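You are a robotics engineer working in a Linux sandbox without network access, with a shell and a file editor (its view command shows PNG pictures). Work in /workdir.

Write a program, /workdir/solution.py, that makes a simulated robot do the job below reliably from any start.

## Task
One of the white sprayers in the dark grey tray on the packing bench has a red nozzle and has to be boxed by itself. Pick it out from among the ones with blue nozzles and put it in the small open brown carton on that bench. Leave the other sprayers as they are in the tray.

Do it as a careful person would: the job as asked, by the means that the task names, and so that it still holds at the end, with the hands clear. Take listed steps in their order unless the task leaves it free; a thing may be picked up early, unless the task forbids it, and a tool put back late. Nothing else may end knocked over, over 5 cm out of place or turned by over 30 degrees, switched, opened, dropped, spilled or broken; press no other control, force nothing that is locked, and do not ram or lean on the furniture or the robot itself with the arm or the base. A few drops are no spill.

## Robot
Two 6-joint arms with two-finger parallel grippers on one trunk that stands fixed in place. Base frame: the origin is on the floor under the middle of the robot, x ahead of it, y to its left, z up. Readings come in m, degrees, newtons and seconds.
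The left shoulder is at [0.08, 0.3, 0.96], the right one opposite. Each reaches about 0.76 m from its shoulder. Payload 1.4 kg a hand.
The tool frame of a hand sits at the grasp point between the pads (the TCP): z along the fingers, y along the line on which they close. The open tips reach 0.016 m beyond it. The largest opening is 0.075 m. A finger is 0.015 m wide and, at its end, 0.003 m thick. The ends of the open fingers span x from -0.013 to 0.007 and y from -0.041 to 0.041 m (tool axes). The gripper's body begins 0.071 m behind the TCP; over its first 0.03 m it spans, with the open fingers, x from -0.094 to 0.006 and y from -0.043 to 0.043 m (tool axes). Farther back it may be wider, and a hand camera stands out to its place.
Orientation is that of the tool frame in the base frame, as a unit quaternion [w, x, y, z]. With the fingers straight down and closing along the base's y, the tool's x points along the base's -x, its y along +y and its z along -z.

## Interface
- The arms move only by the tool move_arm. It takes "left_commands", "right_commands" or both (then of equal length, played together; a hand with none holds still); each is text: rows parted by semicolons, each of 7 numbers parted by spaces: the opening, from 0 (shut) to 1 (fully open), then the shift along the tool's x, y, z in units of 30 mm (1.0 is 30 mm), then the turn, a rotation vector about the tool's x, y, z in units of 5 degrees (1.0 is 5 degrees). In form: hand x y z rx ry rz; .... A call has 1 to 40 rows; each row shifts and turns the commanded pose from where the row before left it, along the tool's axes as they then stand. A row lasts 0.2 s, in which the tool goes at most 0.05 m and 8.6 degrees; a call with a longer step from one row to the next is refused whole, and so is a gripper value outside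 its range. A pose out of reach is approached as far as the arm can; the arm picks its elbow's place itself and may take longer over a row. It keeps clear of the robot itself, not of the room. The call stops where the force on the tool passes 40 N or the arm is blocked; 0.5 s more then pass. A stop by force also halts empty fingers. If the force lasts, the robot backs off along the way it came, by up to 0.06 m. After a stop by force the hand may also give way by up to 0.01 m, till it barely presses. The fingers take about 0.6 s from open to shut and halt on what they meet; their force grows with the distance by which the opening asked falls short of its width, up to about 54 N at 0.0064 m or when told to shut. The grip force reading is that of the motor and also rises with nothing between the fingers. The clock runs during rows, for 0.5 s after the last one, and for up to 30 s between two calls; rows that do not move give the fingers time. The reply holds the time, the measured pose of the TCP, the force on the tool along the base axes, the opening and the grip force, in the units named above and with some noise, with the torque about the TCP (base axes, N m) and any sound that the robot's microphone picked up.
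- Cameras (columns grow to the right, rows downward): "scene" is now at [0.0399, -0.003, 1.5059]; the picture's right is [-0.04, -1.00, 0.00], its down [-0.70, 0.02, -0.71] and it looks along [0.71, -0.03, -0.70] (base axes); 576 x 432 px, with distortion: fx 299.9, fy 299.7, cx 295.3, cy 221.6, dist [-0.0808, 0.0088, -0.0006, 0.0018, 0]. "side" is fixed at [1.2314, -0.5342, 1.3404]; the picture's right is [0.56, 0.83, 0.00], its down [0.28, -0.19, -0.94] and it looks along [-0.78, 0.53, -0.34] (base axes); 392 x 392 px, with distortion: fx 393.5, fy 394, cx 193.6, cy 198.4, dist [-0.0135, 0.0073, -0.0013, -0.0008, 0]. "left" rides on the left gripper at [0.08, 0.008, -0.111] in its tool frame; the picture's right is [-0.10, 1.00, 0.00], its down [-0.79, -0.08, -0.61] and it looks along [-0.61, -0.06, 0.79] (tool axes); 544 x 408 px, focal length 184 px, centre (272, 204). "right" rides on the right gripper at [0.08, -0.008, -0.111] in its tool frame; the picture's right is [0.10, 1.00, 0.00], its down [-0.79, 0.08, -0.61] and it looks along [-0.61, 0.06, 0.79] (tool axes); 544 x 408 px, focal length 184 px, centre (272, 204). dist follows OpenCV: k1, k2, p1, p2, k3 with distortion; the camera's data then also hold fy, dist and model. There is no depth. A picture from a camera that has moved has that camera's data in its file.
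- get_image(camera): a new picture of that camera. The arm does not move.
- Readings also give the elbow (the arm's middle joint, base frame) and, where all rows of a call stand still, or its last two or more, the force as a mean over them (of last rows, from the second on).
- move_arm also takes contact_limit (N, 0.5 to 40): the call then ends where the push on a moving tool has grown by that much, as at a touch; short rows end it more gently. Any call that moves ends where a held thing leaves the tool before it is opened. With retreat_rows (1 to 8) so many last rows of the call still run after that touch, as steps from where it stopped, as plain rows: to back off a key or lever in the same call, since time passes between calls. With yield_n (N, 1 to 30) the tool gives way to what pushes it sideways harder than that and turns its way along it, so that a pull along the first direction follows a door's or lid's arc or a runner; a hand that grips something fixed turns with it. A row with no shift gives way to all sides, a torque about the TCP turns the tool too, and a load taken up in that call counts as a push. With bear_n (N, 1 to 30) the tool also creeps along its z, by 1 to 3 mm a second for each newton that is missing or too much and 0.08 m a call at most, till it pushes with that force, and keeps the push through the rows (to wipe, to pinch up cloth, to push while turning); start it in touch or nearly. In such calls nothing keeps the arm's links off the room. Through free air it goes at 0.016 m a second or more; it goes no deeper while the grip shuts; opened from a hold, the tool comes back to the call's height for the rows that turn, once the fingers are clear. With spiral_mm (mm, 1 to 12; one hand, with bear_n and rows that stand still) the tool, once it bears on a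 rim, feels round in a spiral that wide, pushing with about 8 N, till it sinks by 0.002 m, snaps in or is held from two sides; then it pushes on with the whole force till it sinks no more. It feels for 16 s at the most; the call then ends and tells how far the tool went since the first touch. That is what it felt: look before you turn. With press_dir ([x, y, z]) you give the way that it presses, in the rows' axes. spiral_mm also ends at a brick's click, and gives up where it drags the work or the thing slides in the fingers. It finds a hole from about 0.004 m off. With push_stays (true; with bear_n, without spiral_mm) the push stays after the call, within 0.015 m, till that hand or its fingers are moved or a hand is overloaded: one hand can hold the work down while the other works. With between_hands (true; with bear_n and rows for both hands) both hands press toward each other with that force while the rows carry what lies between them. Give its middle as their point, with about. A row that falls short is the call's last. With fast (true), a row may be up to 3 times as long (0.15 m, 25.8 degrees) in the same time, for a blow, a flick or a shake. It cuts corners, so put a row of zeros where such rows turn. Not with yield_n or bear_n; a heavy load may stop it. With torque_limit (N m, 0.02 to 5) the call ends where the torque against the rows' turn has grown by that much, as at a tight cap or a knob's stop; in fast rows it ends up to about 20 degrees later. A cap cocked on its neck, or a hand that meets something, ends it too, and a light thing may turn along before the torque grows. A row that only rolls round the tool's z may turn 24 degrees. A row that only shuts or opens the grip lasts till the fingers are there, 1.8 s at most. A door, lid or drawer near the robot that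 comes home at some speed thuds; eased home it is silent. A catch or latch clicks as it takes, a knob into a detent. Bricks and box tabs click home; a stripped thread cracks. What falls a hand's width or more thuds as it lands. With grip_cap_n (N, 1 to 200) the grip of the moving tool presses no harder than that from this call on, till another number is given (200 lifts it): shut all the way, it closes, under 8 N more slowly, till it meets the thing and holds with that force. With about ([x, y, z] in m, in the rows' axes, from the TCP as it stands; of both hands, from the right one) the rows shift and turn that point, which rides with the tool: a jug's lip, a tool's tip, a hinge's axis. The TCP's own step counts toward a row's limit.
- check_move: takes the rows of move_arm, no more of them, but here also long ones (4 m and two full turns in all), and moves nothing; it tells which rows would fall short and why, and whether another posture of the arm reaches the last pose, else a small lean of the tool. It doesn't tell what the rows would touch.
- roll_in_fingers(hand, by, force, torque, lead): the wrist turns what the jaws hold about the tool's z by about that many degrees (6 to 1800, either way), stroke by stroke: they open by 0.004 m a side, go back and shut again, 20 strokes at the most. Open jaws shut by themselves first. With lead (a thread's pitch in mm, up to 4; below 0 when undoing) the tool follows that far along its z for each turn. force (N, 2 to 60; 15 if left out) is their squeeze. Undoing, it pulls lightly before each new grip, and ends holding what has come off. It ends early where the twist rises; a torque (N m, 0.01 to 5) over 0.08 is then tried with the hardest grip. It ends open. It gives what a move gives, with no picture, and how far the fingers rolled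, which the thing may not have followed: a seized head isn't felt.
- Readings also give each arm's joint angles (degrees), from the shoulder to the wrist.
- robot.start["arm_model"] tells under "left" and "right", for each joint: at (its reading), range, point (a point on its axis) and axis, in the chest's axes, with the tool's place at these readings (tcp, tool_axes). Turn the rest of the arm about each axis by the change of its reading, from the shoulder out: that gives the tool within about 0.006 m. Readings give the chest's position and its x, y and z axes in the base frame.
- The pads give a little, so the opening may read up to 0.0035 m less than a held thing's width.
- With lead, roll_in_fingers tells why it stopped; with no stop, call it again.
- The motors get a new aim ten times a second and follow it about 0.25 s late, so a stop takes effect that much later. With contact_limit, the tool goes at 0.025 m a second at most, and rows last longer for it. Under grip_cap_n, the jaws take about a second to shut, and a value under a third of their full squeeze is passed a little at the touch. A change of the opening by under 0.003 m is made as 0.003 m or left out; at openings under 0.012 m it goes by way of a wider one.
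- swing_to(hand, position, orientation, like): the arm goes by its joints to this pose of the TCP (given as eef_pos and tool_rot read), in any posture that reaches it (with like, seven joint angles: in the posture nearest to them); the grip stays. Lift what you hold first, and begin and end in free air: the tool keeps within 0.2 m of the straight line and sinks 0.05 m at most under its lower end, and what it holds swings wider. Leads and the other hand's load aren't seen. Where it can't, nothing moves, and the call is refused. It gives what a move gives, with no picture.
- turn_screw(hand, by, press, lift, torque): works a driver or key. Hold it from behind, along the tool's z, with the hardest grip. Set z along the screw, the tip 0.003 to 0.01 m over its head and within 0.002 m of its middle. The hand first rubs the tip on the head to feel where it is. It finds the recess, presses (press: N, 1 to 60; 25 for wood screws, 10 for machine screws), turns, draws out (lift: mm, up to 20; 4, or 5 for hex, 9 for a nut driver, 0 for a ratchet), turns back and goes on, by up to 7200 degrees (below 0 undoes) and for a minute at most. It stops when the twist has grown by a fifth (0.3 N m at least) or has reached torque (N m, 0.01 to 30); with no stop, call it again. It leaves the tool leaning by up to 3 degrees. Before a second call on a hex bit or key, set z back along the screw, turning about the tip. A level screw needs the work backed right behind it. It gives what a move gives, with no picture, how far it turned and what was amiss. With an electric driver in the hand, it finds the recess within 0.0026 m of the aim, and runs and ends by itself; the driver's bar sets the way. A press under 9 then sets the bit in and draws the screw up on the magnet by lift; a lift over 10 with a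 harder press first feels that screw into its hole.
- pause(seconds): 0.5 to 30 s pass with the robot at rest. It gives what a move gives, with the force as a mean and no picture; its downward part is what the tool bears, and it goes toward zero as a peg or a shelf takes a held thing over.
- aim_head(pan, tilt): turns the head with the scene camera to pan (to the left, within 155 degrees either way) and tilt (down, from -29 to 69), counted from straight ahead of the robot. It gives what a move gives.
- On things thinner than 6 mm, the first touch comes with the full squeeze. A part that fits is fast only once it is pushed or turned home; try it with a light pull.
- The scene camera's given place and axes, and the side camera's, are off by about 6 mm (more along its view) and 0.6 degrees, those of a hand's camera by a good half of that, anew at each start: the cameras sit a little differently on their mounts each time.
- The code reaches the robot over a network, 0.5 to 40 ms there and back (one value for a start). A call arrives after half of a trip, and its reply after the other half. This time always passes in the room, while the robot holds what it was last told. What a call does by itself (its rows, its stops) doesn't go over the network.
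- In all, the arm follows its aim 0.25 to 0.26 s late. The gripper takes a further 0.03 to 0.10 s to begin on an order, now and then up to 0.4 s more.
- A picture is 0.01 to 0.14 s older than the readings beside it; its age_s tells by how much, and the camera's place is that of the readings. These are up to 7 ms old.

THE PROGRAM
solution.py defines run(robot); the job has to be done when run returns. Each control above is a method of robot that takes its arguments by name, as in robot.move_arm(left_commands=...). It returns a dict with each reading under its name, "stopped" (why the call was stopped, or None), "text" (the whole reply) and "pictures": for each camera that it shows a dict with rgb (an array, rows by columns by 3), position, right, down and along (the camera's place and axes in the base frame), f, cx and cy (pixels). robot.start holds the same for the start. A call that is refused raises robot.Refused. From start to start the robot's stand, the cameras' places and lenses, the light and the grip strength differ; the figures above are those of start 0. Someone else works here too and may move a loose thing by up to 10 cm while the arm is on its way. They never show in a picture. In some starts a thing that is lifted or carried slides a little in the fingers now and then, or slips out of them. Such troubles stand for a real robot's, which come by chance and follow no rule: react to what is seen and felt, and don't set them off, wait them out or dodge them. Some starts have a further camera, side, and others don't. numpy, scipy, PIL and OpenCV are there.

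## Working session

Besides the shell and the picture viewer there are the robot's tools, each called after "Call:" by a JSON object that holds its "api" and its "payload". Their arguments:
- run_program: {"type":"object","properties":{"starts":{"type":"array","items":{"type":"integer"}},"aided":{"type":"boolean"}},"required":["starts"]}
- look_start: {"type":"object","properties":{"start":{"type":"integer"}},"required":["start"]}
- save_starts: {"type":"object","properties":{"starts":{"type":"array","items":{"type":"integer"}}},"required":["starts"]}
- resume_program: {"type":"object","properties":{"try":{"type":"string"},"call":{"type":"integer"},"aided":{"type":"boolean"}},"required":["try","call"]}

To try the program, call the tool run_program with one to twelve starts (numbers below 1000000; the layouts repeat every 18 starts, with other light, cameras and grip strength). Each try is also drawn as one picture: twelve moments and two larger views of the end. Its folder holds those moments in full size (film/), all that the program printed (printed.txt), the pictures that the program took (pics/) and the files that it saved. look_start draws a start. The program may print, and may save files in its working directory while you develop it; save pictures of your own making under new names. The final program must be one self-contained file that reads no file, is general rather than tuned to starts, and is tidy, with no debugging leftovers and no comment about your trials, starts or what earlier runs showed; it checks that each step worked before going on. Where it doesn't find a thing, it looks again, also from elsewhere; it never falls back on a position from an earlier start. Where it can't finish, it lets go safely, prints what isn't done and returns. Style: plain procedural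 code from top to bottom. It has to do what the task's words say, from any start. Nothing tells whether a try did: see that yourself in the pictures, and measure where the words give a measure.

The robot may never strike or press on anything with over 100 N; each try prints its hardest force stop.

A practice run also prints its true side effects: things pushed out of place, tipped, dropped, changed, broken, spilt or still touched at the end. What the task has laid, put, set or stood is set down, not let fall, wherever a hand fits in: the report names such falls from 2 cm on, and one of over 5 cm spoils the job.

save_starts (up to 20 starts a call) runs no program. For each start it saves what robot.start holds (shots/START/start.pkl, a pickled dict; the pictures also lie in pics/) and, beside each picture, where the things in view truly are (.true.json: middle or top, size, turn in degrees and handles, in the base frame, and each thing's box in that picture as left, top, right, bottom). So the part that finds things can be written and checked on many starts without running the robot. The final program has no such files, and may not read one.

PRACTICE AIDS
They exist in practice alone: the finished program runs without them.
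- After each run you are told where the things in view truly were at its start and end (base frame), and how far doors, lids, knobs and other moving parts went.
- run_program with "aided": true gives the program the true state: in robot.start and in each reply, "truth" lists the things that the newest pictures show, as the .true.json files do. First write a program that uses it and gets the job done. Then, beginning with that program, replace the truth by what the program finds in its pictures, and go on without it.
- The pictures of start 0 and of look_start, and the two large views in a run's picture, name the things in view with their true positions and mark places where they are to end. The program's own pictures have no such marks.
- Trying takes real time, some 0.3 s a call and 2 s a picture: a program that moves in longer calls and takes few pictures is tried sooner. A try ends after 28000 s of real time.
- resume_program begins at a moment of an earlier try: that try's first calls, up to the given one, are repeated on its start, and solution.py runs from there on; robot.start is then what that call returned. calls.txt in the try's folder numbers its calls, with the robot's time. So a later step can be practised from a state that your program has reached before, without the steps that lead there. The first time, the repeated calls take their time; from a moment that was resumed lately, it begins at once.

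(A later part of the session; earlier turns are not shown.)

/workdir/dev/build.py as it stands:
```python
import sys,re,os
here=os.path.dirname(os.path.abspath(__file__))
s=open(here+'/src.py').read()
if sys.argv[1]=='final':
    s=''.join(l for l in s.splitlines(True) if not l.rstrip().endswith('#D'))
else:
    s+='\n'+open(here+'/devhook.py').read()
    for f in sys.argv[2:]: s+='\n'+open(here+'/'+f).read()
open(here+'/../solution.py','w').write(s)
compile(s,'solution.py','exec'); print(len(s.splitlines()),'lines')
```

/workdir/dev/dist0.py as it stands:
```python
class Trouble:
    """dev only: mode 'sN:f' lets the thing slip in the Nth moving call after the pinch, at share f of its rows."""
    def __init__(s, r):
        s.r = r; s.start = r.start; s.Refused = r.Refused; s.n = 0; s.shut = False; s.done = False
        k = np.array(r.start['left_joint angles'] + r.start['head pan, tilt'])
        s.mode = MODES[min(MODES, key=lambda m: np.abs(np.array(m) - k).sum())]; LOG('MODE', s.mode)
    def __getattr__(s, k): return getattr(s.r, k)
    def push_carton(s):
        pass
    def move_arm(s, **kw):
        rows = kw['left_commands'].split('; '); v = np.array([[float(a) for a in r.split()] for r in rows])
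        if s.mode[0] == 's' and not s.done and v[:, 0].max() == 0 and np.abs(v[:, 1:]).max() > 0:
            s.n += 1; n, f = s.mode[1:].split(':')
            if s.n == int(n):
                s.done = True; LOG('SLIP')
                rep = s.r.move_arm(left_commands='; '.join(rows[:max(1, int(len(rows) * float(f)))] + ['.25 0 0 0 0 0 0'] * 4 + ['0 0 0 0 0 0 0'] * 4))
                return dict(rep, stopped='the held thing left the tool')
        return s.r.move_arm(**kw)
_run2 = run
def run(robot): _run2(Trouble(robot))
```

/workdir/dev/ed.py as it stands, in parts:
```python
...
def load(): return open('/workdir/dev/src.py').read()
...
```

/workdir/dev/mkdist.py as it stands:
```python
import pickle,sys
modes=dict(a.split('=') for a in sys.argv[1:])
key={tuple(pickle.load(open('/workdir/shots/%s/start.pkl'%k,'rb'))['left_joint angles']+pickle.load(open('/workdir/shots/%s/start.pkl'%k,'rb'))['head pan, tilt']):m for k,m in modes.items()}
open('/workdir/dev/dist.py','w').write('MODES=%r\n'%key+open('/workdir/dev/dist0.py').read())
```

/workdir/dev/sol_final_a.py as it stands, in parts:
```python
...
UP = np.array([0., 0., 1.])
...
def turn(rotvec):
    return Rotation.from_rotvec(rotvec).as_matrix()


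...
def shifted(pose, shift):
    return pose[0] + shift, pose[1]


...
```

Call:
{"api": "run_program", "payload": {"starts": [0,1,2,3,4,5], "aided": true}}

```text
start 0: the program ran to its end; ended at 67 s after 35 calls; force stops 0; side effects: none; picture: runs/016_start0/film.png
truly, at the start (base frame, m): red tipped sprayer middle [0.571, 0.258, 0.954], turned -88.0 degrees; trigger sprayer middle [0.575, 0.371, 0.954], turned -92.0 degrees; sprayer trigger middle [0.574, 0.342, 0.921], turned to -0.0 degrees (shut 0.0, open 20.0); sprayer trigger middle [0.572, 0.229, 0.921], turned to -0.0 degrees (shut 0.0, open 20.0); small carton near flap middle [0.504, -0.11, 0.974], turned to 158.0 degrees (shut -90.0, open 158.0); trigger sprayer middle [0.575, 0.484, 0.954], turned -92.0 degrees; sprayer trigger middle [0.574, 0.455, 0.921], turned to -0.0 degrees (shut 0.0, open 20.0); trigger sprayer middle [0.639, 0.371, 0.954], turned -89.0 degrees; grey lane tray middle [0.64, 0.33, 0.894], turned -90.0 degrees; sprayer trigger middle [0.64, 0.342, 0.921], turned to -0.0 degrees (shut 0.0, open 20.0); sprayer trigger middle [0.64, 0.229, 0.921], turned to -0.0 degrees (shut 0.0, open 20.0); trigger sprayer middle [0.639, 0.258, 0.954], turned -89.0 degrees; trigger sprayer middle [0.639, 0.484, 0.954], turned -89.0 degrees; small carton right flap middle [0.66, -0.301, 0.969], turned to 158.0 degrees (shut -90.0, open 158.0); sprayer trigger middle [0.64, 0.455, 0.921], turned to -0.0 degrees (shut 0.0, open 20.0); trigger sprayer middle [0.708, 0.371, 0.954], turned -91.0 degrees
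truly, at the end (base frame, m): red tipped sprayer middle [0.672, -0.093, 0.956], turned -92.0 degrees; small open carton top [0.66, -0.11, 0.886], turned -90.0 degrees; small carton near flap middle [0.504, -0.11, 0.974], turned to 158.0 degrees (shut -90.0, open 158.0); sprayer trigger middle [0.574, 0.342, 0.921], turned to -0.0 degrees (shut 0.0, open 20.0); sprayer trigger middle [0.574, 0.455, 0.921], turned to -0.0 degrees (shut 0.0, open 20.0); trigger sprayer middle [0.575, 0.484, 0.954], turned -92.0 degrees; small carton right flap middle [0.66, -0.301, 0.969], turned to 158.0 degrees (shut -90.0, open 158.0); trigger sprayer middle [0.575, 0.371, 0.954], turned -92.0 degrees; small open carton middle [0.66, -0.11, 0.955], turned -90.0 degrees; sprayer trigger middle [0.64, 0.342, 0.921], turned to -0.0 degrees (shut 0.0, open 20.0); sprayer trigger middle [0.64, 0.455, 0.921], turned to -0.0 degrees (shut 0.0, open 20.0); sprayer trigger middle [0.672, -0.122, 0.923], turned to -0.0 degrees (shut 0.0, open 20.0); trigger sprayer middle [0.639, 0.484, 0.954], turned -89.0 degrees; trigger sprayer middle [0.639, 0.371, 0.954], turned -89.0 degrees; grey lane tray middle [0.64, 0.33, 0.894], turned -90.0 degrees; sprayer trigger middle [0.64, 0.229, 0.921], turned to -0.0 degrees (shut 0.0, open 20.0)
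truly, parts that move: sprayer trigger turns from 0 (shut) to 20 (open) degrees: -0 at the start, -0 to -0 on the way, -0 at the end; sprayer trigger turns from 0 (shut) to 20 (open) degrees: -0 at the start, -0 to -0 on the way, -0 at the end; small carton near flap turns from -90 (shut) to 158 (open) degrees: 158 at the start, 158 to 158 on the way, 158 at the end; sprayer trigger turns from 0 (shut) to 20 (open) degrees: -0 at the start, -0 to -0 on the way, -0 at the end; sprayer trigger turns from 0 (shut) to 20 (open) degrees: -0 at the start, -0 to -0 on the way, -0 at the end; sprayer trigger turns from 0 (shut) to 20 (open) degrees: -0 at the start, -0 to -0 on the way, -0 at the end; small carton right flap turns from -90 (shut) to 158 (open) degrees: 158 at the start, 158 to 158 on the way, 158 at the end; sprayer trigger turns from 0 (shut) to 20 (open) degrees: -0 at the start, -0 to -0 on the way, -0 at the end
The red sprayer is in the carton.

start 1: the program ran to its end; ended at 88 s after 50 calls; force stops 0; side effects: stray red was dropped, not set down; red tipped sprayer was let fall 9 cm into its place; picture: runs/016_start1/film.png
truly, at the start (base frame, m): red tipped sprayer middle [0.521, 0.258, 0.954], turned -88.0 degrees; small open carton top [0.61, -0.11, 0.886], turned -90.0 degrees; trigger sprayer middle [0.525, 0.371, 0.954], turned -92.0 degrees; sprayer trigger middle [0.524, 0.342, 0.921], turned to -0.0 degrees (shut 0.0, open 20.0); sprayer trigger middle [0.522, 0.229, 0.921], turned to -0.0 degrees (shut 0.0, open 20.0); trigger sprayer middle [0.525, 0.484, 0.954], turned -92.0 degrees; small carton near flap middle [0.454, -0.11, 0.974], turned to 158.0 degrees (shut -90.0, open 158.0); sprayer trigger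 middle [0.524, 0.455, 0.921], turned to -0.0 degrees (shut 0.0, open 20.0); trigger sprayer middle [0.589, 0.371, 0.954], turned -89.0 degrees; grey lane tray middle [0.59, 0.33, 0.894], turned -90.0 degrees; sprayer trigger middle [0.59, 0.342, 0.921], turned to -0.0 degrees (shut 0.0, open 20.0); sprayer trigger middle [0.59, 0.229, 0.921], turned to -0.0 degrees (shut 0.0, open 20.0); trigger sprayer middle [0.589, 0.258, 0.954], turned -89.0 degrees; trigger sprayer middle [0.589, 0.484, 0.954], turned -89.0 degrees; small carton right flap middle [0.61, -0.301, 0.969], turned to 158.0 degrees (shut -90.0, open 158.0); sprayer trigger middle [0.59, 0.455, 0.921], turned to -0.0 degrees (shut 0.0, open 20.0)
truly, at the end (base frame, m): red tipped sprayer middle [0.534, 0.273, 0.909], turned -51.0 degrees; small open carton top [0.61, -0.11, 0.886], turned -90.0 degrees; small carton near flap middle [0.454, -0.11, 0.974], turned to 158.0 degrees (shut -90.0, open 158.0); small carton right flap middle [0.61, -0.301, 0.969], turned to 158.0 degrees (shut -90.0, open 158.0); sprayer trigger middle [0.524, 0.455, 0.921], turned to -0.0 degrees (shut 0.0, open 20.0); sprayer trigger middle [0.524, 0.342, 0.921], turned to -0.0 degrees (shut 0.0, open 20.0); trigger sprayer middle [0.525, 0.484, 0.954], turned -92.0 degrees; trigger sprayer middle [0.525, 0.371, 0.954], turned -92.0 degrees; small open carton middle [0.61, -0.11, 0.955], turned -90.0 degrees; sprayer trigger middle [0.59, 0.455, 0.921], turned to -0.0 degrees (shut 0.0, open 20.0); sprayer trigger middle [0.591, 0.343, 0.921], turned to -0.0 degrees (shut 0.0, open 20.0); sprayer trigger middle [0.528, 0.23, 0.904], turned to -0.0 degrees (shut 0.0, open 20.0); trigger sprayer middle [0.589, 0.484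, 0.954], turned -89.0 degrees; trigger sprayer middle [0.59, 0.371, 0.954], turned -89.0 degrees; grey lane tray middle [0.59, 0.33, 0.894], turned -90.0 degrees; sprayer trigger middle [0.593, 0.23, 0.921], turned to -0.0 degrees (shut 0.0, open 20.0)
truly, parts that move: sprayer trigger turns from 0 (shut) to 20 (open) degrees: -0 at the start, -0 to -0 on the way, -0 at the end; sprayer trigger turns from 0 (shut) to 20 (open) degrees: -0 at the start, -0 to -0 on the way, -0 at the end; small carton near flap turns from -90 (shut) to 158 (open) degrees: 158 at the start, 158 to 158 on the way, 158 at the end; sprayer trigger turns from 0 (shut) to 20 (open) degrees: -0 at the start, -0 to -0 on the way, -0 at the end; sprayer trigger turns from 0 (shut) to 20 (open) degrees: -0 at the start, -0 to -0 on the way, -0 at the end; sprayer trigger turns from 0 (shut) to 20 (open) degrees: -0 at the start, -0 to -0 on the way, -0 at the end; small carton right flap turns from -90 (shut) to 158 (open) degrees: 158 at the start, 158 to 158 on the way, 158 at the end; sprayer trigger turns from 0 (shut) to 20 (open) degrees: -0 at the start, -0 to -0 on the way, -0 at the end
Not done: the red sprayer could not be brought into the carton.

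start 2: the program ran to its end; ended at 100 s after 59 calls; force stops 0; side effects: none; picture: runs/016_start2/film.png
truly, at the start (base frame, m): red tipped sprayer middle [0.571, 0.208, 0.954], turned -88.0 degrees; small open carton top [0.66, -0.16, 0.886], turned -90.0 degrees; small carton near flap middle [0.504, -0.16, 0.974], turned to 158.0 degrees (shut -90.0, open 158.0); sprayer trigger middle [0.574, 0.292, 0.921], turned to -0.0 degrees (shut 0.0, open 20.0); trigger sprayer middle [0.575, 0.321, 0.954], turned -92.0 degrees; trigger sprayer middle [0.575, 0.434, 0.954], turned -92.0 degrees; sprayer trigger middle [0.574, 0.405, 0.921], turned to -0.0 degrees (shut 0.0, open 20.0); sprayer trigger middle [0.572, 0.179, 0.921], turned to -0.0 degrees (shut 0.0, open 20.0); grey lane tray middle [0.64, 0.28, 0.894], turned -90.0 degrees; sprayer trigger middle [0.64, 0.292, 0.921], turned to -0.0 degrees (shut 0.0, open 20.0); trigger sprayer middle [0.639, 0.321, 0.954], turned -89.0 degrees; trigger sprayer middle [0.639, 0.434, 0.954], turned -89.0 degrees; sprayer trigger middle [0.64, 0.405, 0.921], turned to -0.0 degrees (shut 0.0, open 20.0); sprayer trigger middle [0.64, 0.179, 0.921], turned to -0.0 degrees (shut 0.0, open 20.0); small carton right flap middle [0.66, -0.351, 0.969], turned to 158.0 degrees (shut -90.0, open 158.0); trigger sprayer middle [0.639, 0.208, 0.954], turned -89.0 degrees
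truly, at the end (base frame, m): red tipped sprayer middle [0.612, -0.119, 0.956], turned -95.0 degrees; small open carton top [0.66, -0.16, 0.886], turned -90.0 degrees; small carton near flap middle [0.504, -0.16, 0.974], turned to 158.1 degrees (shut -90.0, open 158.0); sprayer trigger middle [0.61, -0.148, 0.923], turned to -0.0 degrees (shut 0.0, open 20.0); sprayer trigger middle [0.574, 0.405, 0.921], turned to -0.0 degrees (shut 0.0, open 20.0); trigger sprayer middle [0.575, 0.434, 0.954], turned -92.0 degrees; sprayer trigger middle [0.574, 0.269, 0.921], turned to -0.0 degrees (shut 0.0, open 20.0); small carton right flap middle [0.66, -0.351, 0.969], turned to 158.0 degrees (shut -90.0, open 158.0); trigger sprayer middle [0.583, 0.296, 0.954], turned -109.0 degrees; small open carton middle [0.66, -0.16, 0.955], turned -90.0 degrees; sprayer trigger middle [0.64, 0.405, 0.921], turned to -0.0 degrees (shut 0.0, open 20.0); trigger sprayer middle [0.639, 0.434, 0.954], turned -89.0 degrees; sprayer trigger middle [0.64, 0.292, 0.921], turned to -0.0 degrees (shut 0.0, open 20.0); trigger sprayer middle [0.639, 0.321, 0.954], turned -89.0 degrees; grey lane tray middle [0.64, 0.28, 0.894], turned -90.0 degrees
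truly, parts that move: small carton near flap turns from -90 (shut) to 158 (open) degrees: 158 at the start, 158 to 158.1 on the way, 158.1 at the end; sprayer trigger turns from 0 (shut) to 20 (open) degrees: -0 at the start, -0 to -0 on the way, -0 at the end; sprayer trigger turns from 0 (shut) to 20 (open) degrees: -0 at the start, -0 to -0 on the way, -0 at the end; sprayer trigger turns from 0 (shut) to 20 (open) degrees: -0 at the start, -0 to -0 on the way, -0 at the end; sprayer trigger turns from 0 (shut) to 20 (open) degrees: -0 at the start, -0 to -0 on the way, -0 at the end; sprayer trigger turns from 0 (shut) to 20 (open) degrees: -0 at the start, -0 to -0 on the way, -0 at the end; sprayer trigger turns from 0 (shut) to 20 (open) degrees: -0 at the start, -0 to -0 on the way, -0 at the end; small carton right flap turns from -90 (shut) to 158 (open) degrees: 158 at the start, 158 to 158 on the way, 158 at the end
The red sprayer is in the carton.

start 3: the program ran to its end; ended at 89 s after 52 calls; force stops 0; side effects: stray red was dropped, not set down; red tipped sprayer was let fall 23 cm into its place; picture: runs/016_start3/film.png
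truly, at the start (base frame, m): red tipped sprayer middle [0.571, 0.258, 0.954], turned -88.0 degrees; trigger sprayer middle [0.575, 0.371, 0.954], turned -92.0 degrees; sprayer trigger middle [0.574, 0.342, 0.921], turned to -0.0 degrees (shut 0.0, open 20.0); sprayer trigger middle [0.572, 0.229, 0.921], turned to -0.0 degrees (shut 0.0, open 20.0); small carton near flap middle [0.504, -0.11, 0.974], turned to 158.0 degrees (shut -90.0, open 158.0); trigger sprayer middle [0.575, 0.484, 0.954], turned -92.0 degrees; sprayer trigger middle [0.574, 0.455, 0.921], turned to -0.0 degrees (shut 0.0, open 20.0); trigger sprayer middle [0.639, 0.371, 0.954], turned -89.0 degrees; grey lane tray middle [0.64, 0.33, 0.894], turned -90.0 degrees; sprayer trigger middle [0.64, 0.342, 0.921], turned to -0.0 degrees (shut 0.0, open 20.0); sprayer trigger middle [0.64, 0.229, 0.921], turned to -0.0 degrees (shut 0.0, open 20.0); trigger sprayer middle [0.639, 0.258, 0.954], turned -89.0 degrees; trigger sprayer middle [0.639, 0.484, 0.954], turned -89.0 degrees; small carton right flap middle [0.66, -0.301, 0.969], turned to 158.0 degrees (shut -90.0, open 158.0); sprayer trigger middle [0.64, 0.455, 0.921], turned to -0.0 degrees (shut 0.0, open 20.0); trigger sprayer middle [0.708, 0.371, 0.954], turned -91.0 degrees
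truly, at the end (base frame, m): red tipped sprayer middle [0.439, 0.17, 0.891], turned -72.0 degrees; small carton near flap middle [0.504, -0.11, 0.974], turned to 158.0 degrees (shut -90.0, open 158.0); sprayer trigger middle [0.574, 0.342, 0.921], turned to -0.0 degrees (shut 0.0, open 20.0); sprayer trigger middle [0.574, 0.455, 0.921], turned to -0.0 degrees (shut 0.0, open 20.0); small carton right flap middle [0.66, -0.301, 0.969], turned to 158.0 degrees (shut -90.0, open 158.0); trigger sprayer middle [0.575, 0.484, 0.954], turned -92.0 degrees; trigger sprayer middle [0.575, 0.371, 0.954], turned -92.0 degrees; sprayer trigger middle [0.479, 0.153, 0.892], turned to -0.0 degrees (shut 0.0, open 20.0); small open carton middle [0.66, -0.11, 0.955], turned -90.0 degrees; sprayer trigger middle [0.64, 0.342, 0.921], turned to -0.0 degrees (shut 0.0, open 20.0); sprayer trigger middle [0.64, 0.455, 0.921], turned to -0.0 degrees (shut 0.0, open 20.0); trigger sprayer middle [0.639, 0.484, 0.954], turned -89.0 degrees; trigger sprayer middle [0.639, 0.371, 0.954], turned -89.0 degrees; grey lane tray middle [0.64, 0.33, 0.894], turned -90.0 degrees; sprayer trigger middle [0.64, 0.229, 0.921], turned to -0.0 degrees (shut 0.0, open 20.0)
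truly, parts that move: sprayer trigger turns from 0 (shut) to 20 (open) degrees: -0 at the start, -0 to -0 on the way, -0 at the end; sprayer trigger turns from 0 (shut) to 20 (open) degrees: -0 at the start, -0 to -0 on the way, -0 at the end; small carton near flap turns from -90 (shut) to 158 (open) degrees: 158 at the start, 158 to 158 on the way, 158 at the end; sprayer trigger turns from 0 (shut) to 20 (open) degrees: -0 at the start, -0 to -0 on the way, -0 at the end; sprayer trigger turns from 0 (shut) to 20 (open) degrees: -0 at the start, -0 to -0 on the way, -0 at the end; sprayer trigger turns from 0 (shut) to 20 (open) degrees: -0 at the start, -0 to -0 on the way, -0 at the end; small carton right flap turns from -90 (shut) to 158 (open) degrees: 158 at the start, 158 to 158 on the way, 158 at the end; sprayer trigger turns from 0 (shut) to 20 (open) degrees: -0 at the start, -0 to -0 on the way, -0 at the end
Not done: the red sprayer could not be brought into the carton.

start 4: the program ran to its end; ended at 54 s after 27 calls; force stops 0; side effects: stray red was dropped, not set down; red tipped sprayer was let fall 24 cm into its place; picture: runs/016_start4/film.png
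truly, at the start (base frame, m): red tipped sprayer middle [0.521, 0.258, 0.954], turned -88.0 degrees; trigger sprayer middle [0.525, 0.371, 0.954], turned -92.0 degrees; sprayer trigger middle [0.524, 0.342, 0.921], turned to -0.0 degrees (shut 0.0, open 20.0); sprayer trigger middle [0.522, 0.229, 0.921], turned to -0.0 degrees (shut 0.0, open 20.0); trigger sprayer middle [0.525, 0.484, 0.954], turned -92.0 degrees; small carton near flap middle [0.454, -0.11, 0.974], turned to 158.0 degrees (shut -90.0, open 158.0); sprayer trigger middle [0.524, 0.455, 0.921], turned to -0.0 degrees (shut 0.0, open 20.0); trigger sprayer middle [0.589, 0.371, 0.954], turned -89.0 degrees; grey lane tray middle [0.59, 0.33, 0.894], turned -90.0 degrees; sprayer trigger middle [0.59, 0.342, 0.921], turned to -0.0 degrees (shut 0.0, open 20.0); sprayer trigger middle [0.59, 0.229, 0.921], turned to -0.0 degrees (shut 0.0, open 20.0); trigger sprayer middle [0.589, 0.258, 0.954], turned -89.0 degrees; trigger sprayer middle [0.589, 0.484, 0.954], turned -89.0 degrees; small carton right flap middle [0.61, -0.301, 0.969], turned to 158.0 degrees (shut -90.0, open 158.0); sprayer trigger middle [0.59, 0.455, 0.921], turned to -0.0 degrees (shut 0.0, open 20.0); trigger sprayer middle [0.658, 0.371, 0.954], turned -91.0 degrees
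truly, at the end (base frame, m): red tipped sprayer middle [0.65, -0.176, 0.897], turned 91.0 degrees; small open carton top [0.61, -0.11, 0.886], turned -90.0 degrees; small carton near flap middle [0.454, -0.11, 0.974], turned to 158.0 degrees (shut -90.0, open 158.0); small carton right flap middle [0.61, -0.301, 0.969], turned to 158.0 degrees (shut -90.0, open 158.0); sprayer trigger middle [0.524, 0.455, 0.921], turned to -0.0 degrees (shut 0.0, open 20.0); sprayer trigger middle [0.524, 0.342, 0.921], turned to -0.0 degrees (shut 0.0, open 20.0); trigger sprayer middle [0.525, 0.484, 0.954], turned -92.0 degrees; trigger sprayer middle [0.525, 0.371, 0.954], turned -92.0 degrees; sprayer trigger middle [0.617, -0.148, 0.898], turned to -0.0 degrees (shut 0.0, open 20.0); small open carton middle [0.61, -0.11, 0.955], turned -90.0 degrees; sprayer trigger middle [0.59, 0.455, 0.921], turned to -0.0 degrees (shut 0.0, open 20.0); sprayer trigger middle [0.59, 0.342, 0.921], turned to -0.0 degrees (shut 0.0, open 20.0); trigger sprayer middle [0.589, 0.484, 0.954], turned -89.0 degrees; trigger sprayer middle [0.589, 0.371, 0.954], turned -89.0 degrees; grey lane tray middle [0.59, 0.33, 0.894], turned -90.0 degrees; sprayer trigger middle [0.59, 0.229, 0.921], turned to -0.0 degrees (shut 0.0, open 20.0)
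truly, parts that move: sprayer trigger turns from 0 (shut) to 20 (open) degrees: -0 at the start, -0 to -0 on the way, -0 at the end; sprayer trigger turns from 0 (shut) to 20 (open) degrees: -0 at the start, -0 to -0 on the way, -0 at the end; small carton near flap turns from -90 (shut) to 158 (open) degrees: 158 at the start, 158 to 158 on the way, 158 at the end; sprayer trigger turns from 0 (shut) to 20 (open) degrees: -0 at the start, -0 to -0 on the way, -0 at the end; sprayer trigger turns from 0 (shut) to 20 (open) degrees: -0 at the start, -0 to -0 on the way, -0 at the end; sprayer trigger turns from 0 (shut) to 20 (open) degrees: -0 at the start, -0 to -0 on the way, -0 at the end; small carton right flap turns from -90 (shut) to 158 (open) degrees: 158 at the start, 158 to 158 on the way, 158 at the end; sprayer trigger turns from 0 (shut) to 20 (open) degrees: -0 at the start, -0 to -0 on the way, -0 at the end
The red sprayer is in the carton.

start 5: the program ran to its end; ended at 72 s after 37 calls; force stops 0; side effects: stray red was dropped, not set down; red tipped sprayer was let fall 16 cm into its place; picture: runs/016_start5/film.png
truly, at the start (base frame, m): red tipped sprayer middle [0.571, 0.208, 0.954], turned -88.0 degrees; small carton near flap middle [0.504, -0.16, 0.974], turned to 158.0 degrees (shut -90.0, open 158.0); sprayer trigger middle [0.574, 0.292, 0.921], turned to -0.0 degrees (shut 0.0, open 20.0); trigger sprayer middle [0.575, 0.321, 0.954], turned -92.0 degrees; trigger sprayer middle [0.575, 0.434, 0.954], turned -92.0 degrees; sprayer trigger middle [0.574, 0.405, 0.921], turned to -0.0 degrees (shut 0.0, open 20.0); sprayer trigger middle [0.572, 0.179, 0.921], turned to -0.0 degrees (shut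 0.0, open 20.0); grey lane tray middle [0.64, 0.28, 0.894], turned -90.0 degrees; sprayer trigger middle [0.64, 0.292, 0.921], turned to -0.0 degrees (shut 0.0, open 20.0); trigger sprayer middle [0.639, 0.321, 0.954], turned -89.0 degrees; trigger sprayer middle [0.639, 0.434, 0.954], turned -89.0 degrees; sprayer trigger middle [0.64, 0.405, 0.921], turned to -0.0 degrees (shut 0.0, open 20.0); sprayer trigger middle [0.64, 0.179, 0.921], turned to -0.0 degrees (shut 0.0, open 20.0); small carton right flap middle [0.66, -0.351, 0.969], turned to 158.0 degrees (shut -90.0, open 158.0); trigger sprayer middle [0.639, 0.208, 0.954], turned -89.0 degrees; small open carton middle [0.66, -0.16, 0.955], turned -90.0 degrees
truly, at the end (base frame, m): red tipped sprayer middle [0.547, -0.253, 0.972], turned 83.0 degrees; small carton near flap middle [0.504, -0.16, 0.974], turned to 158.0 degrees (shut -90.0, open 158.0); sprayer trigger middle [0.552, -0.216, 0.948], turned to -0.0 degrees (shut 0.0, open 20.0); sprayer trigger middle [0.574, 0.405, 0.921], turned to -0.0 degrees (shut 0.0, open 20.0); trigger sprayer middle [0.575, 0.434, 0.954], turned -92.0 degrees; small carton right flap middle [0.66, -0.351, 0.969], turned to 158.0 degrees (shut -90.0, open 158.0); sprayer trigger middle [0.574, 0.292, 0.921], turned to -0.0 degrees (shut 0.0, open 20.0); small open carton middle [0.66, -0.16, 0.955], turned -90.0 degrees; trigger sprayer middle [0.575, 0.321, 0.954], turned -92.0 degrees; sprayer trigger middle [0.64, 0.405, 0.921], turned to -0.0 degrees (shut 0.0, open 20.0); trigger sprayer middle [0.639, 0.434, 0.954], turned -89.0 degrees; sprayer trigger middle [0.64, 0.292, 0.921], turned to -0.0 degrees (shut 0.0, open 20.0); trigger sprayer middle [0.639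, 0.321, 0.954], turned -89.0 degrees; grey lane tray middle [0.64, 0.28, 0.894], turned -90.0 degrees
truly, parts that move: small carton near flap turns from -90 (shut) to 158 (open) degrees: 158 at the start, 158 to 158 on the way, 158 at the end; sprayer trigger turns from 0 (shut) to 20 (open) degrees: -0 at the start, -0 to -0 on the way, -0 at the end; sprayer trigger turns from 0 (shut) to 20 (open) degrees: -0 at the start, -0 to -0 on the way, -0 at the end; sprayer trigger turns from 0 (shut) to 20 (open) degrees: -0 at the start, -0 to -0 on the way, -0 at the end; sprayer trigger turns from 0 (shut) to 20 (open) degrees: -0 at the start, -0 to -0 on the way, -0 at the end; sprayer trigger turns from 0 (shut) to 20 (open) degrees: -0 at the start, -0 to -0 on the way, -0 at the end; sprayer trigger turns from 0 (shut) to 20 (open) degrees: -0 at the start, -0 to -0 on the way, -0 at the end; small carton right flap turns from -90 (shut) to 158 (open) degrees: 158 at the start, 158 to 158 on the way, 158 at the end
Not done: the red sprayer was not found.
```

```bash
cd /workdir; for s in 0 2; do echo == $s; grep -A14 SLIP runs/016_start$s/log.txt | cut -c1-200; done; for s in 1 3 5; do echo == $s;  grep -A200 SLIP runs/016_start$s/log.txt | grep -E 'search|TRUE' | head -6 | cut -c1-200; done;  grep -A100 SLIP runs/016_start2/log.txt | grep -E 'station|search|grip|STOP|hand|TRUE' | cut -c1-200| uniq | head -30; python3 - <<'E'
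import pickle,cv2,numpy as np
out=[]
for s in (1,2,3,5):
    L=pickle.load(open('/workdir/runs/016_start%d/log.pkl'%s,'rb'))
    n=[i for i,l in enumerate(L) if l[0]=='aim_head'][1]
    i=[i for i,l in enumerate(L) if i>n and l[0]=='get_image' and l[1]['camera']=='left'][0]
    out.append(L[i][2]['pictures']['left']['rgb'])
cv2.imwrite('/workdir/v/a.png',np.vstack([np.hstack(out[:2]),np.hstack(out[2:])])[...,::-1])
E
```

```text
== 0
SLIP
   TRUE [0.577, 0.25, 0.965] 100.0 12
move t 30.1 [572, 321, 1073] off [1, 1, -45] [-0.2, 0.9, 0.1] F [1.3, 0.5, -0.7] w 0.0031 27.4 STOP the held thing left the tool [] reach 117
anchor
   TRUE [0.577, 0.25, 0.964] 100.0 12
  plan [-21, -11] [93. 10.] [-32, 16] [  0.  -8. -10.] 44 [67, 22, 23]
   TRUE [0.609, -0.088, 1.128] 97.0 4
move t 35.5 [592, -22, 1201] off [-2, 3, -2] [0.7, 0.3, -0.2] F [-9.2, 5.2, -6.6] w 0.0031 27.0  reach 27
   TRUE [0.609, -0.088, 1.128] 97.0 4
  #20 left
  square [-1.6  1.2 -1.1] 0.52 282
  gaps [7]
  in hand 1.85 [608, -113, 1090] [99.7, -1.1, -0.7] pinch [3, 1, 3] turned [8.9, 1.7, 8.8]
   TRUE [0.609, -0.088, 1.128] 97.0 4
  #21 scene
== 2
SLIP
   TRUE [0.589, 0.244, 0.954] 88.0 0
move t 32.9 [557, -56, 1220] off [8, 325, -58] [-6.9, 14.6, 6.0] F [-3.2, -1.2, -3.1] w 0.0 11.0 STOP the held thing left the tool [] reach 33
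anchor
   TRUE [0.589, 0.244, 0.954] 88.0 0
   TRUE [0.589, 0.244, 0.954] 88.0 0
move t 35.6 [565, 270, 1162] off [0, 1, 0] [0.0, -0.1, 0.1] F [-0.4, 0.4, 0.5] w 0.0361 0.1  reach 85
   TRUE [0.589, 0.244, 0.954] 88.0 0
move t 38.9 [300, 399, 1148] off [4, 1, 3] [-0.1, -0.8, -0.3] F [3.1, -1.3, 3.3] w 0.0361 0.1  reach 119
   TRUE [0.589, 0.244, 0.954] 88.0 0
   TRUE [0.589, 0.244, 0.954] 88.0 0
  #24 scene
  square [-0.  -0.4  0.2] 0.52 498
  carton 0.60 [661, -171, 881] -1.6
  search [('1.75', [587, 207, 915], [85.7, 0.2, -0.1]), ('1.56', [606, 215, 895], [91.4, -0.5, 89.4]), ('1.49', [610, 215, 893], [116.3, 0.6, 91.0])]
== 1
   TRUE [0.534, 0.273, 0.909] 129.0 75
   TRUE [0.534, 0.273, 0.909] 129.0 75
   TRUE [0.534, 0.273, 0.909] 129.0 75
   TRUE [0.534, 0.273, 0.909] 129.0 75
   TRUE [0.534, 0.273, 0.909] 129.0 75
   TRUE [0.534, 0.273, 0.909] 129.0 75
== 3
   TRUE [0.439, 0.17, 0.891] 108.0 87
   TRUE [0.439, 0.17, 0.891] 108.0 87
   TRUE [0.439, 0.17, 0.891] 108.0 87
   TRUE [0.439, 0.17, 0.891] 108.0 87
   TRUE [0.439, 0.17, 0.891] 108.0 87
   TRUE [0.439, 0.17, 0.891] 108.0 87
== 5
   TRUE [0.547, -0.253, 0.972] 263.0 98
   TRUE [0.547, -0.253, 0.972] 263.0 98
   TRUE [0.547, -0.253, 0.972] 263.0 98
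   TRUE [0.547, -0.253, 0.972] 263.0 98
   TRUE [0.547, -0.253, 0.972] 263.0 98
   TRUE [0.547, -0.253, 0.972] 263.0 98
   TRUE [0.589, 0.244, 0.954] 88.0 0
move t 32.9 [557, -56, 1220] off [8, 325, -58] [-6.9, 14.6, 6.0] F [-3.2, -1.2, -3.1] w 0.0 11.0 STOP the held thing left the tool [] reach 33
   TRUE [0.589, 0.244, 0.954] 88.0 0
  search [('1.75', [587, 207, 915], [85.7, 0.2, -0.1]), ('1.56', [606, 215, 895], [91.4, -0.5, 89.4]), ('1.49', [610, 215, 893], [116.3, 0.6, 91.0])]
   TRUE [0.589, 0.244, 0.954] 88.0 0
  search [('2.19', [584, 216, 918], [87.4, 0.5, 0.0]), ('2.15', [587, 216, 914], [88.3, -0.5, 0.4]), ('1.85', [607, 211, 901], [71.1, 0.3, 88.3])]
  grip 70 30
   TRUE [0.589, 0.244, 0.954] 88.0 0
  station 0 2.25 [583, 218, 915] [87.2, 0.4, -0.0] miss [-66, 120, 96]
   TRUE [0.589, 0.244, 0.954] 88.0 0
  station 1 2.20 [582, 218, 914] [86.4, -0.0, 0.2] miss [-25, 48, 67]
   TRUE [0.589, 0.244, 0.954] 88.0 0
  station 2 2.15 [582, 218, 914] [87.0, -0.6, 0.3] miss [0, 4, 39]
   TRUE [0.584, 0.239, 0.954] 93.0 0
  station 3 1.90 [582, 217, 914] [86.7, -0.3, 0.1] miss [2, 4, 1]
   TRUE [0.585, 0.239, 0.955] 92.0 0
   TRUE [0.585, 0.239, 1.001] 92.0 1
  in hand 1.85 [576, 212, 966] [88.1, 1.5, 4.8] pinch [4, -2, 1] turned [3.5, 1.5, 1.3]
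   TRUE [0.568, -0.113, 1.137] 92.0 19
   TRUE [0.569, -0.113, 1.137] 92.0 19
  in hand 1.96 [574, -134, 1104] [88.5, -10.6, -12.8] pinch [6, -1, 1] turned [-1.3, -0.2, 0.7]
   TRUE [0.569, -0.113, 1.138] 93.0 19
   TRUE [0.579, -0.129, 1.035] 90.0 15
   TRUE [0.594, -0.136, 0.984] 89.0 17
   TRUE [0.594, -0.136, 0.979] 89.0 17
   TRUE [0.597, -0.139, 0.977] 89.0 17
   TRUE [0.6, -0.143, 0.976] 90.0 15
   TRUE [0.6, -0.143, 0.975] 90.0 15
   TRUE [0.6, -0.144, 0.976] 90.0 15
   TRUE [0.602, -0.137, 0.97] 92.0 10
```

View /workdir/v/a.png

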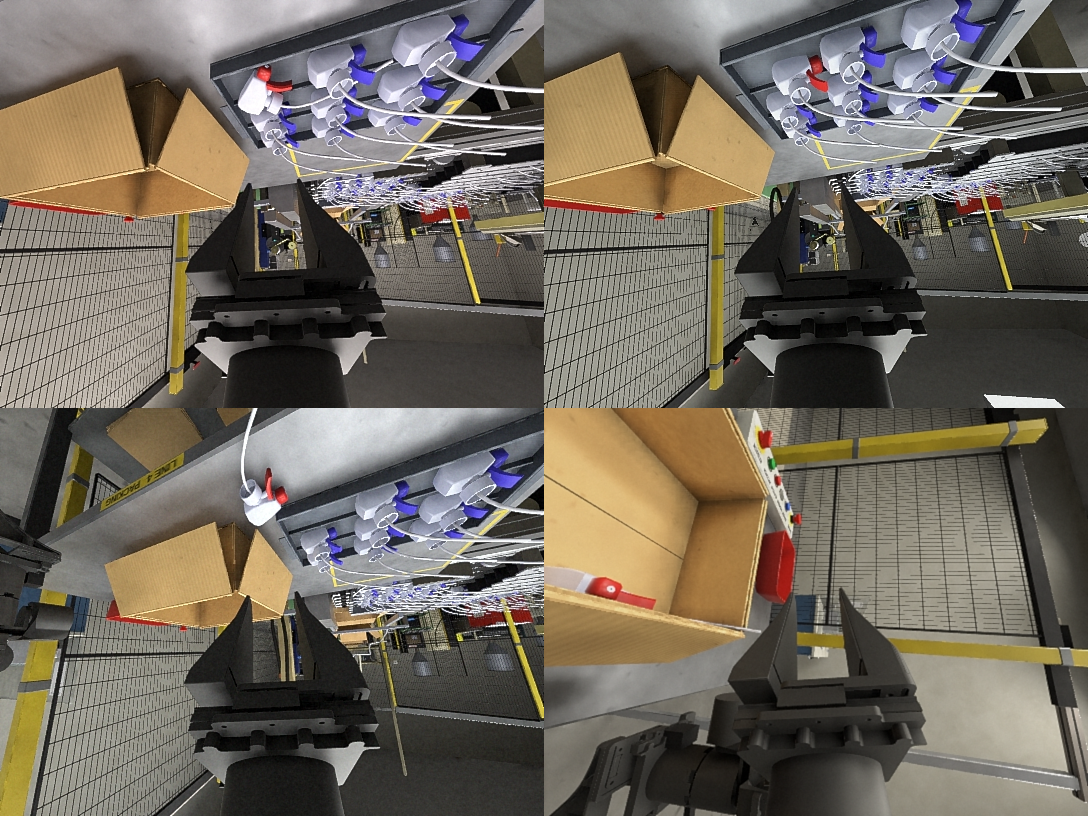

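```bash
cd /workdir
for s in 1 3; do grep -A200 SLIP runs/016_start$s/log.txt | grep -E 'search' | head -2 | cut -c1-200; done
cat >> dev/dist0.py <<'E'
_run3, _fc, _fs, _carry, _psd = run, find_carton, find_sprayer, carry, plan_set_down
ONCE = set()
def once(job, letter):
    m = job['robot'].r.mode
    if m[0] == letter and letter not in ONCE:
        ONCE.add(letter); return np.array([float(a) for a in m[1:].split(':')]) / 100
def find_carton(job):
    c, v = _fc(job); d = once(job, 'c')
    return (c if d is None else shifted(c, d)), v
def find_sprayer(job, carton, view):
    s = _fs(job, carton, view); d = once(job, 'm')
    return s if d is None else shifted(s, d)
def carry(job, carton, sprayer, offset):
    global plan_set_down
    d = once(job, 'p')
    if d is not None:
        plan_set_down = lambda c, g: (-1, _psd(c, g)[1])
        sprayer = list(sprayer); move0 = globals()['look_at_grip']
        def look(job, grip):
            if len(ONCE) == 1: ONCE.add(1); sprayer[0] = sprayer[0] + d * [1, 1, 0]; sprayer[1] = turn(np.radians(d[2] * 100) * UP) @ sprayer[1]
            return move0(job, grip)
        globals()['look_at_grip'] = look
    _carry(job, carton, sprayer, offset); plan_set_down = _psd
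E
python3 dev/mkdist.py 6=c-5:-6:0 7=m-7:3:0 8=m-2.5:1:0 9=p-9:0:10; python3 dev/build.py dev dist.py
```

```text
  search [('1.77', [524, 225, 898], [119.6, 0.0, 89.4]), ('1.75', [523, 225, 899], [120.3, -0.2, 89.2]), ('1.67', [505, 219, 918], [120.3, -0.0, 0.3])]
  search [('1.74', [529, 223, 897], [109.3, 0.1, 90.0]), ('1.31', [527, 221, 897], [123.6, -0.0, -90.1]), ('1.31', [531, 219, 894], [146.7, 0.5, 90.3])]
  search [('1.94', [484, 157, 896], [110.8, 1.2, -89.9]), ('1.30', [479, 155, 896], [99.4, 0.3, 90.0]), ('1.29', [467, 151, 921], [56.4, -0.2, 0.9])]
  search [('2.01', [494, 162, 893], [111.7, 0.2, -89.8]), ('1.84', [490, 163, 897], [110.5, 0.2, -90.3]), ('1.30', [456, 174, 919], [35.6, 0.1, -0.6])]
898 lines
```

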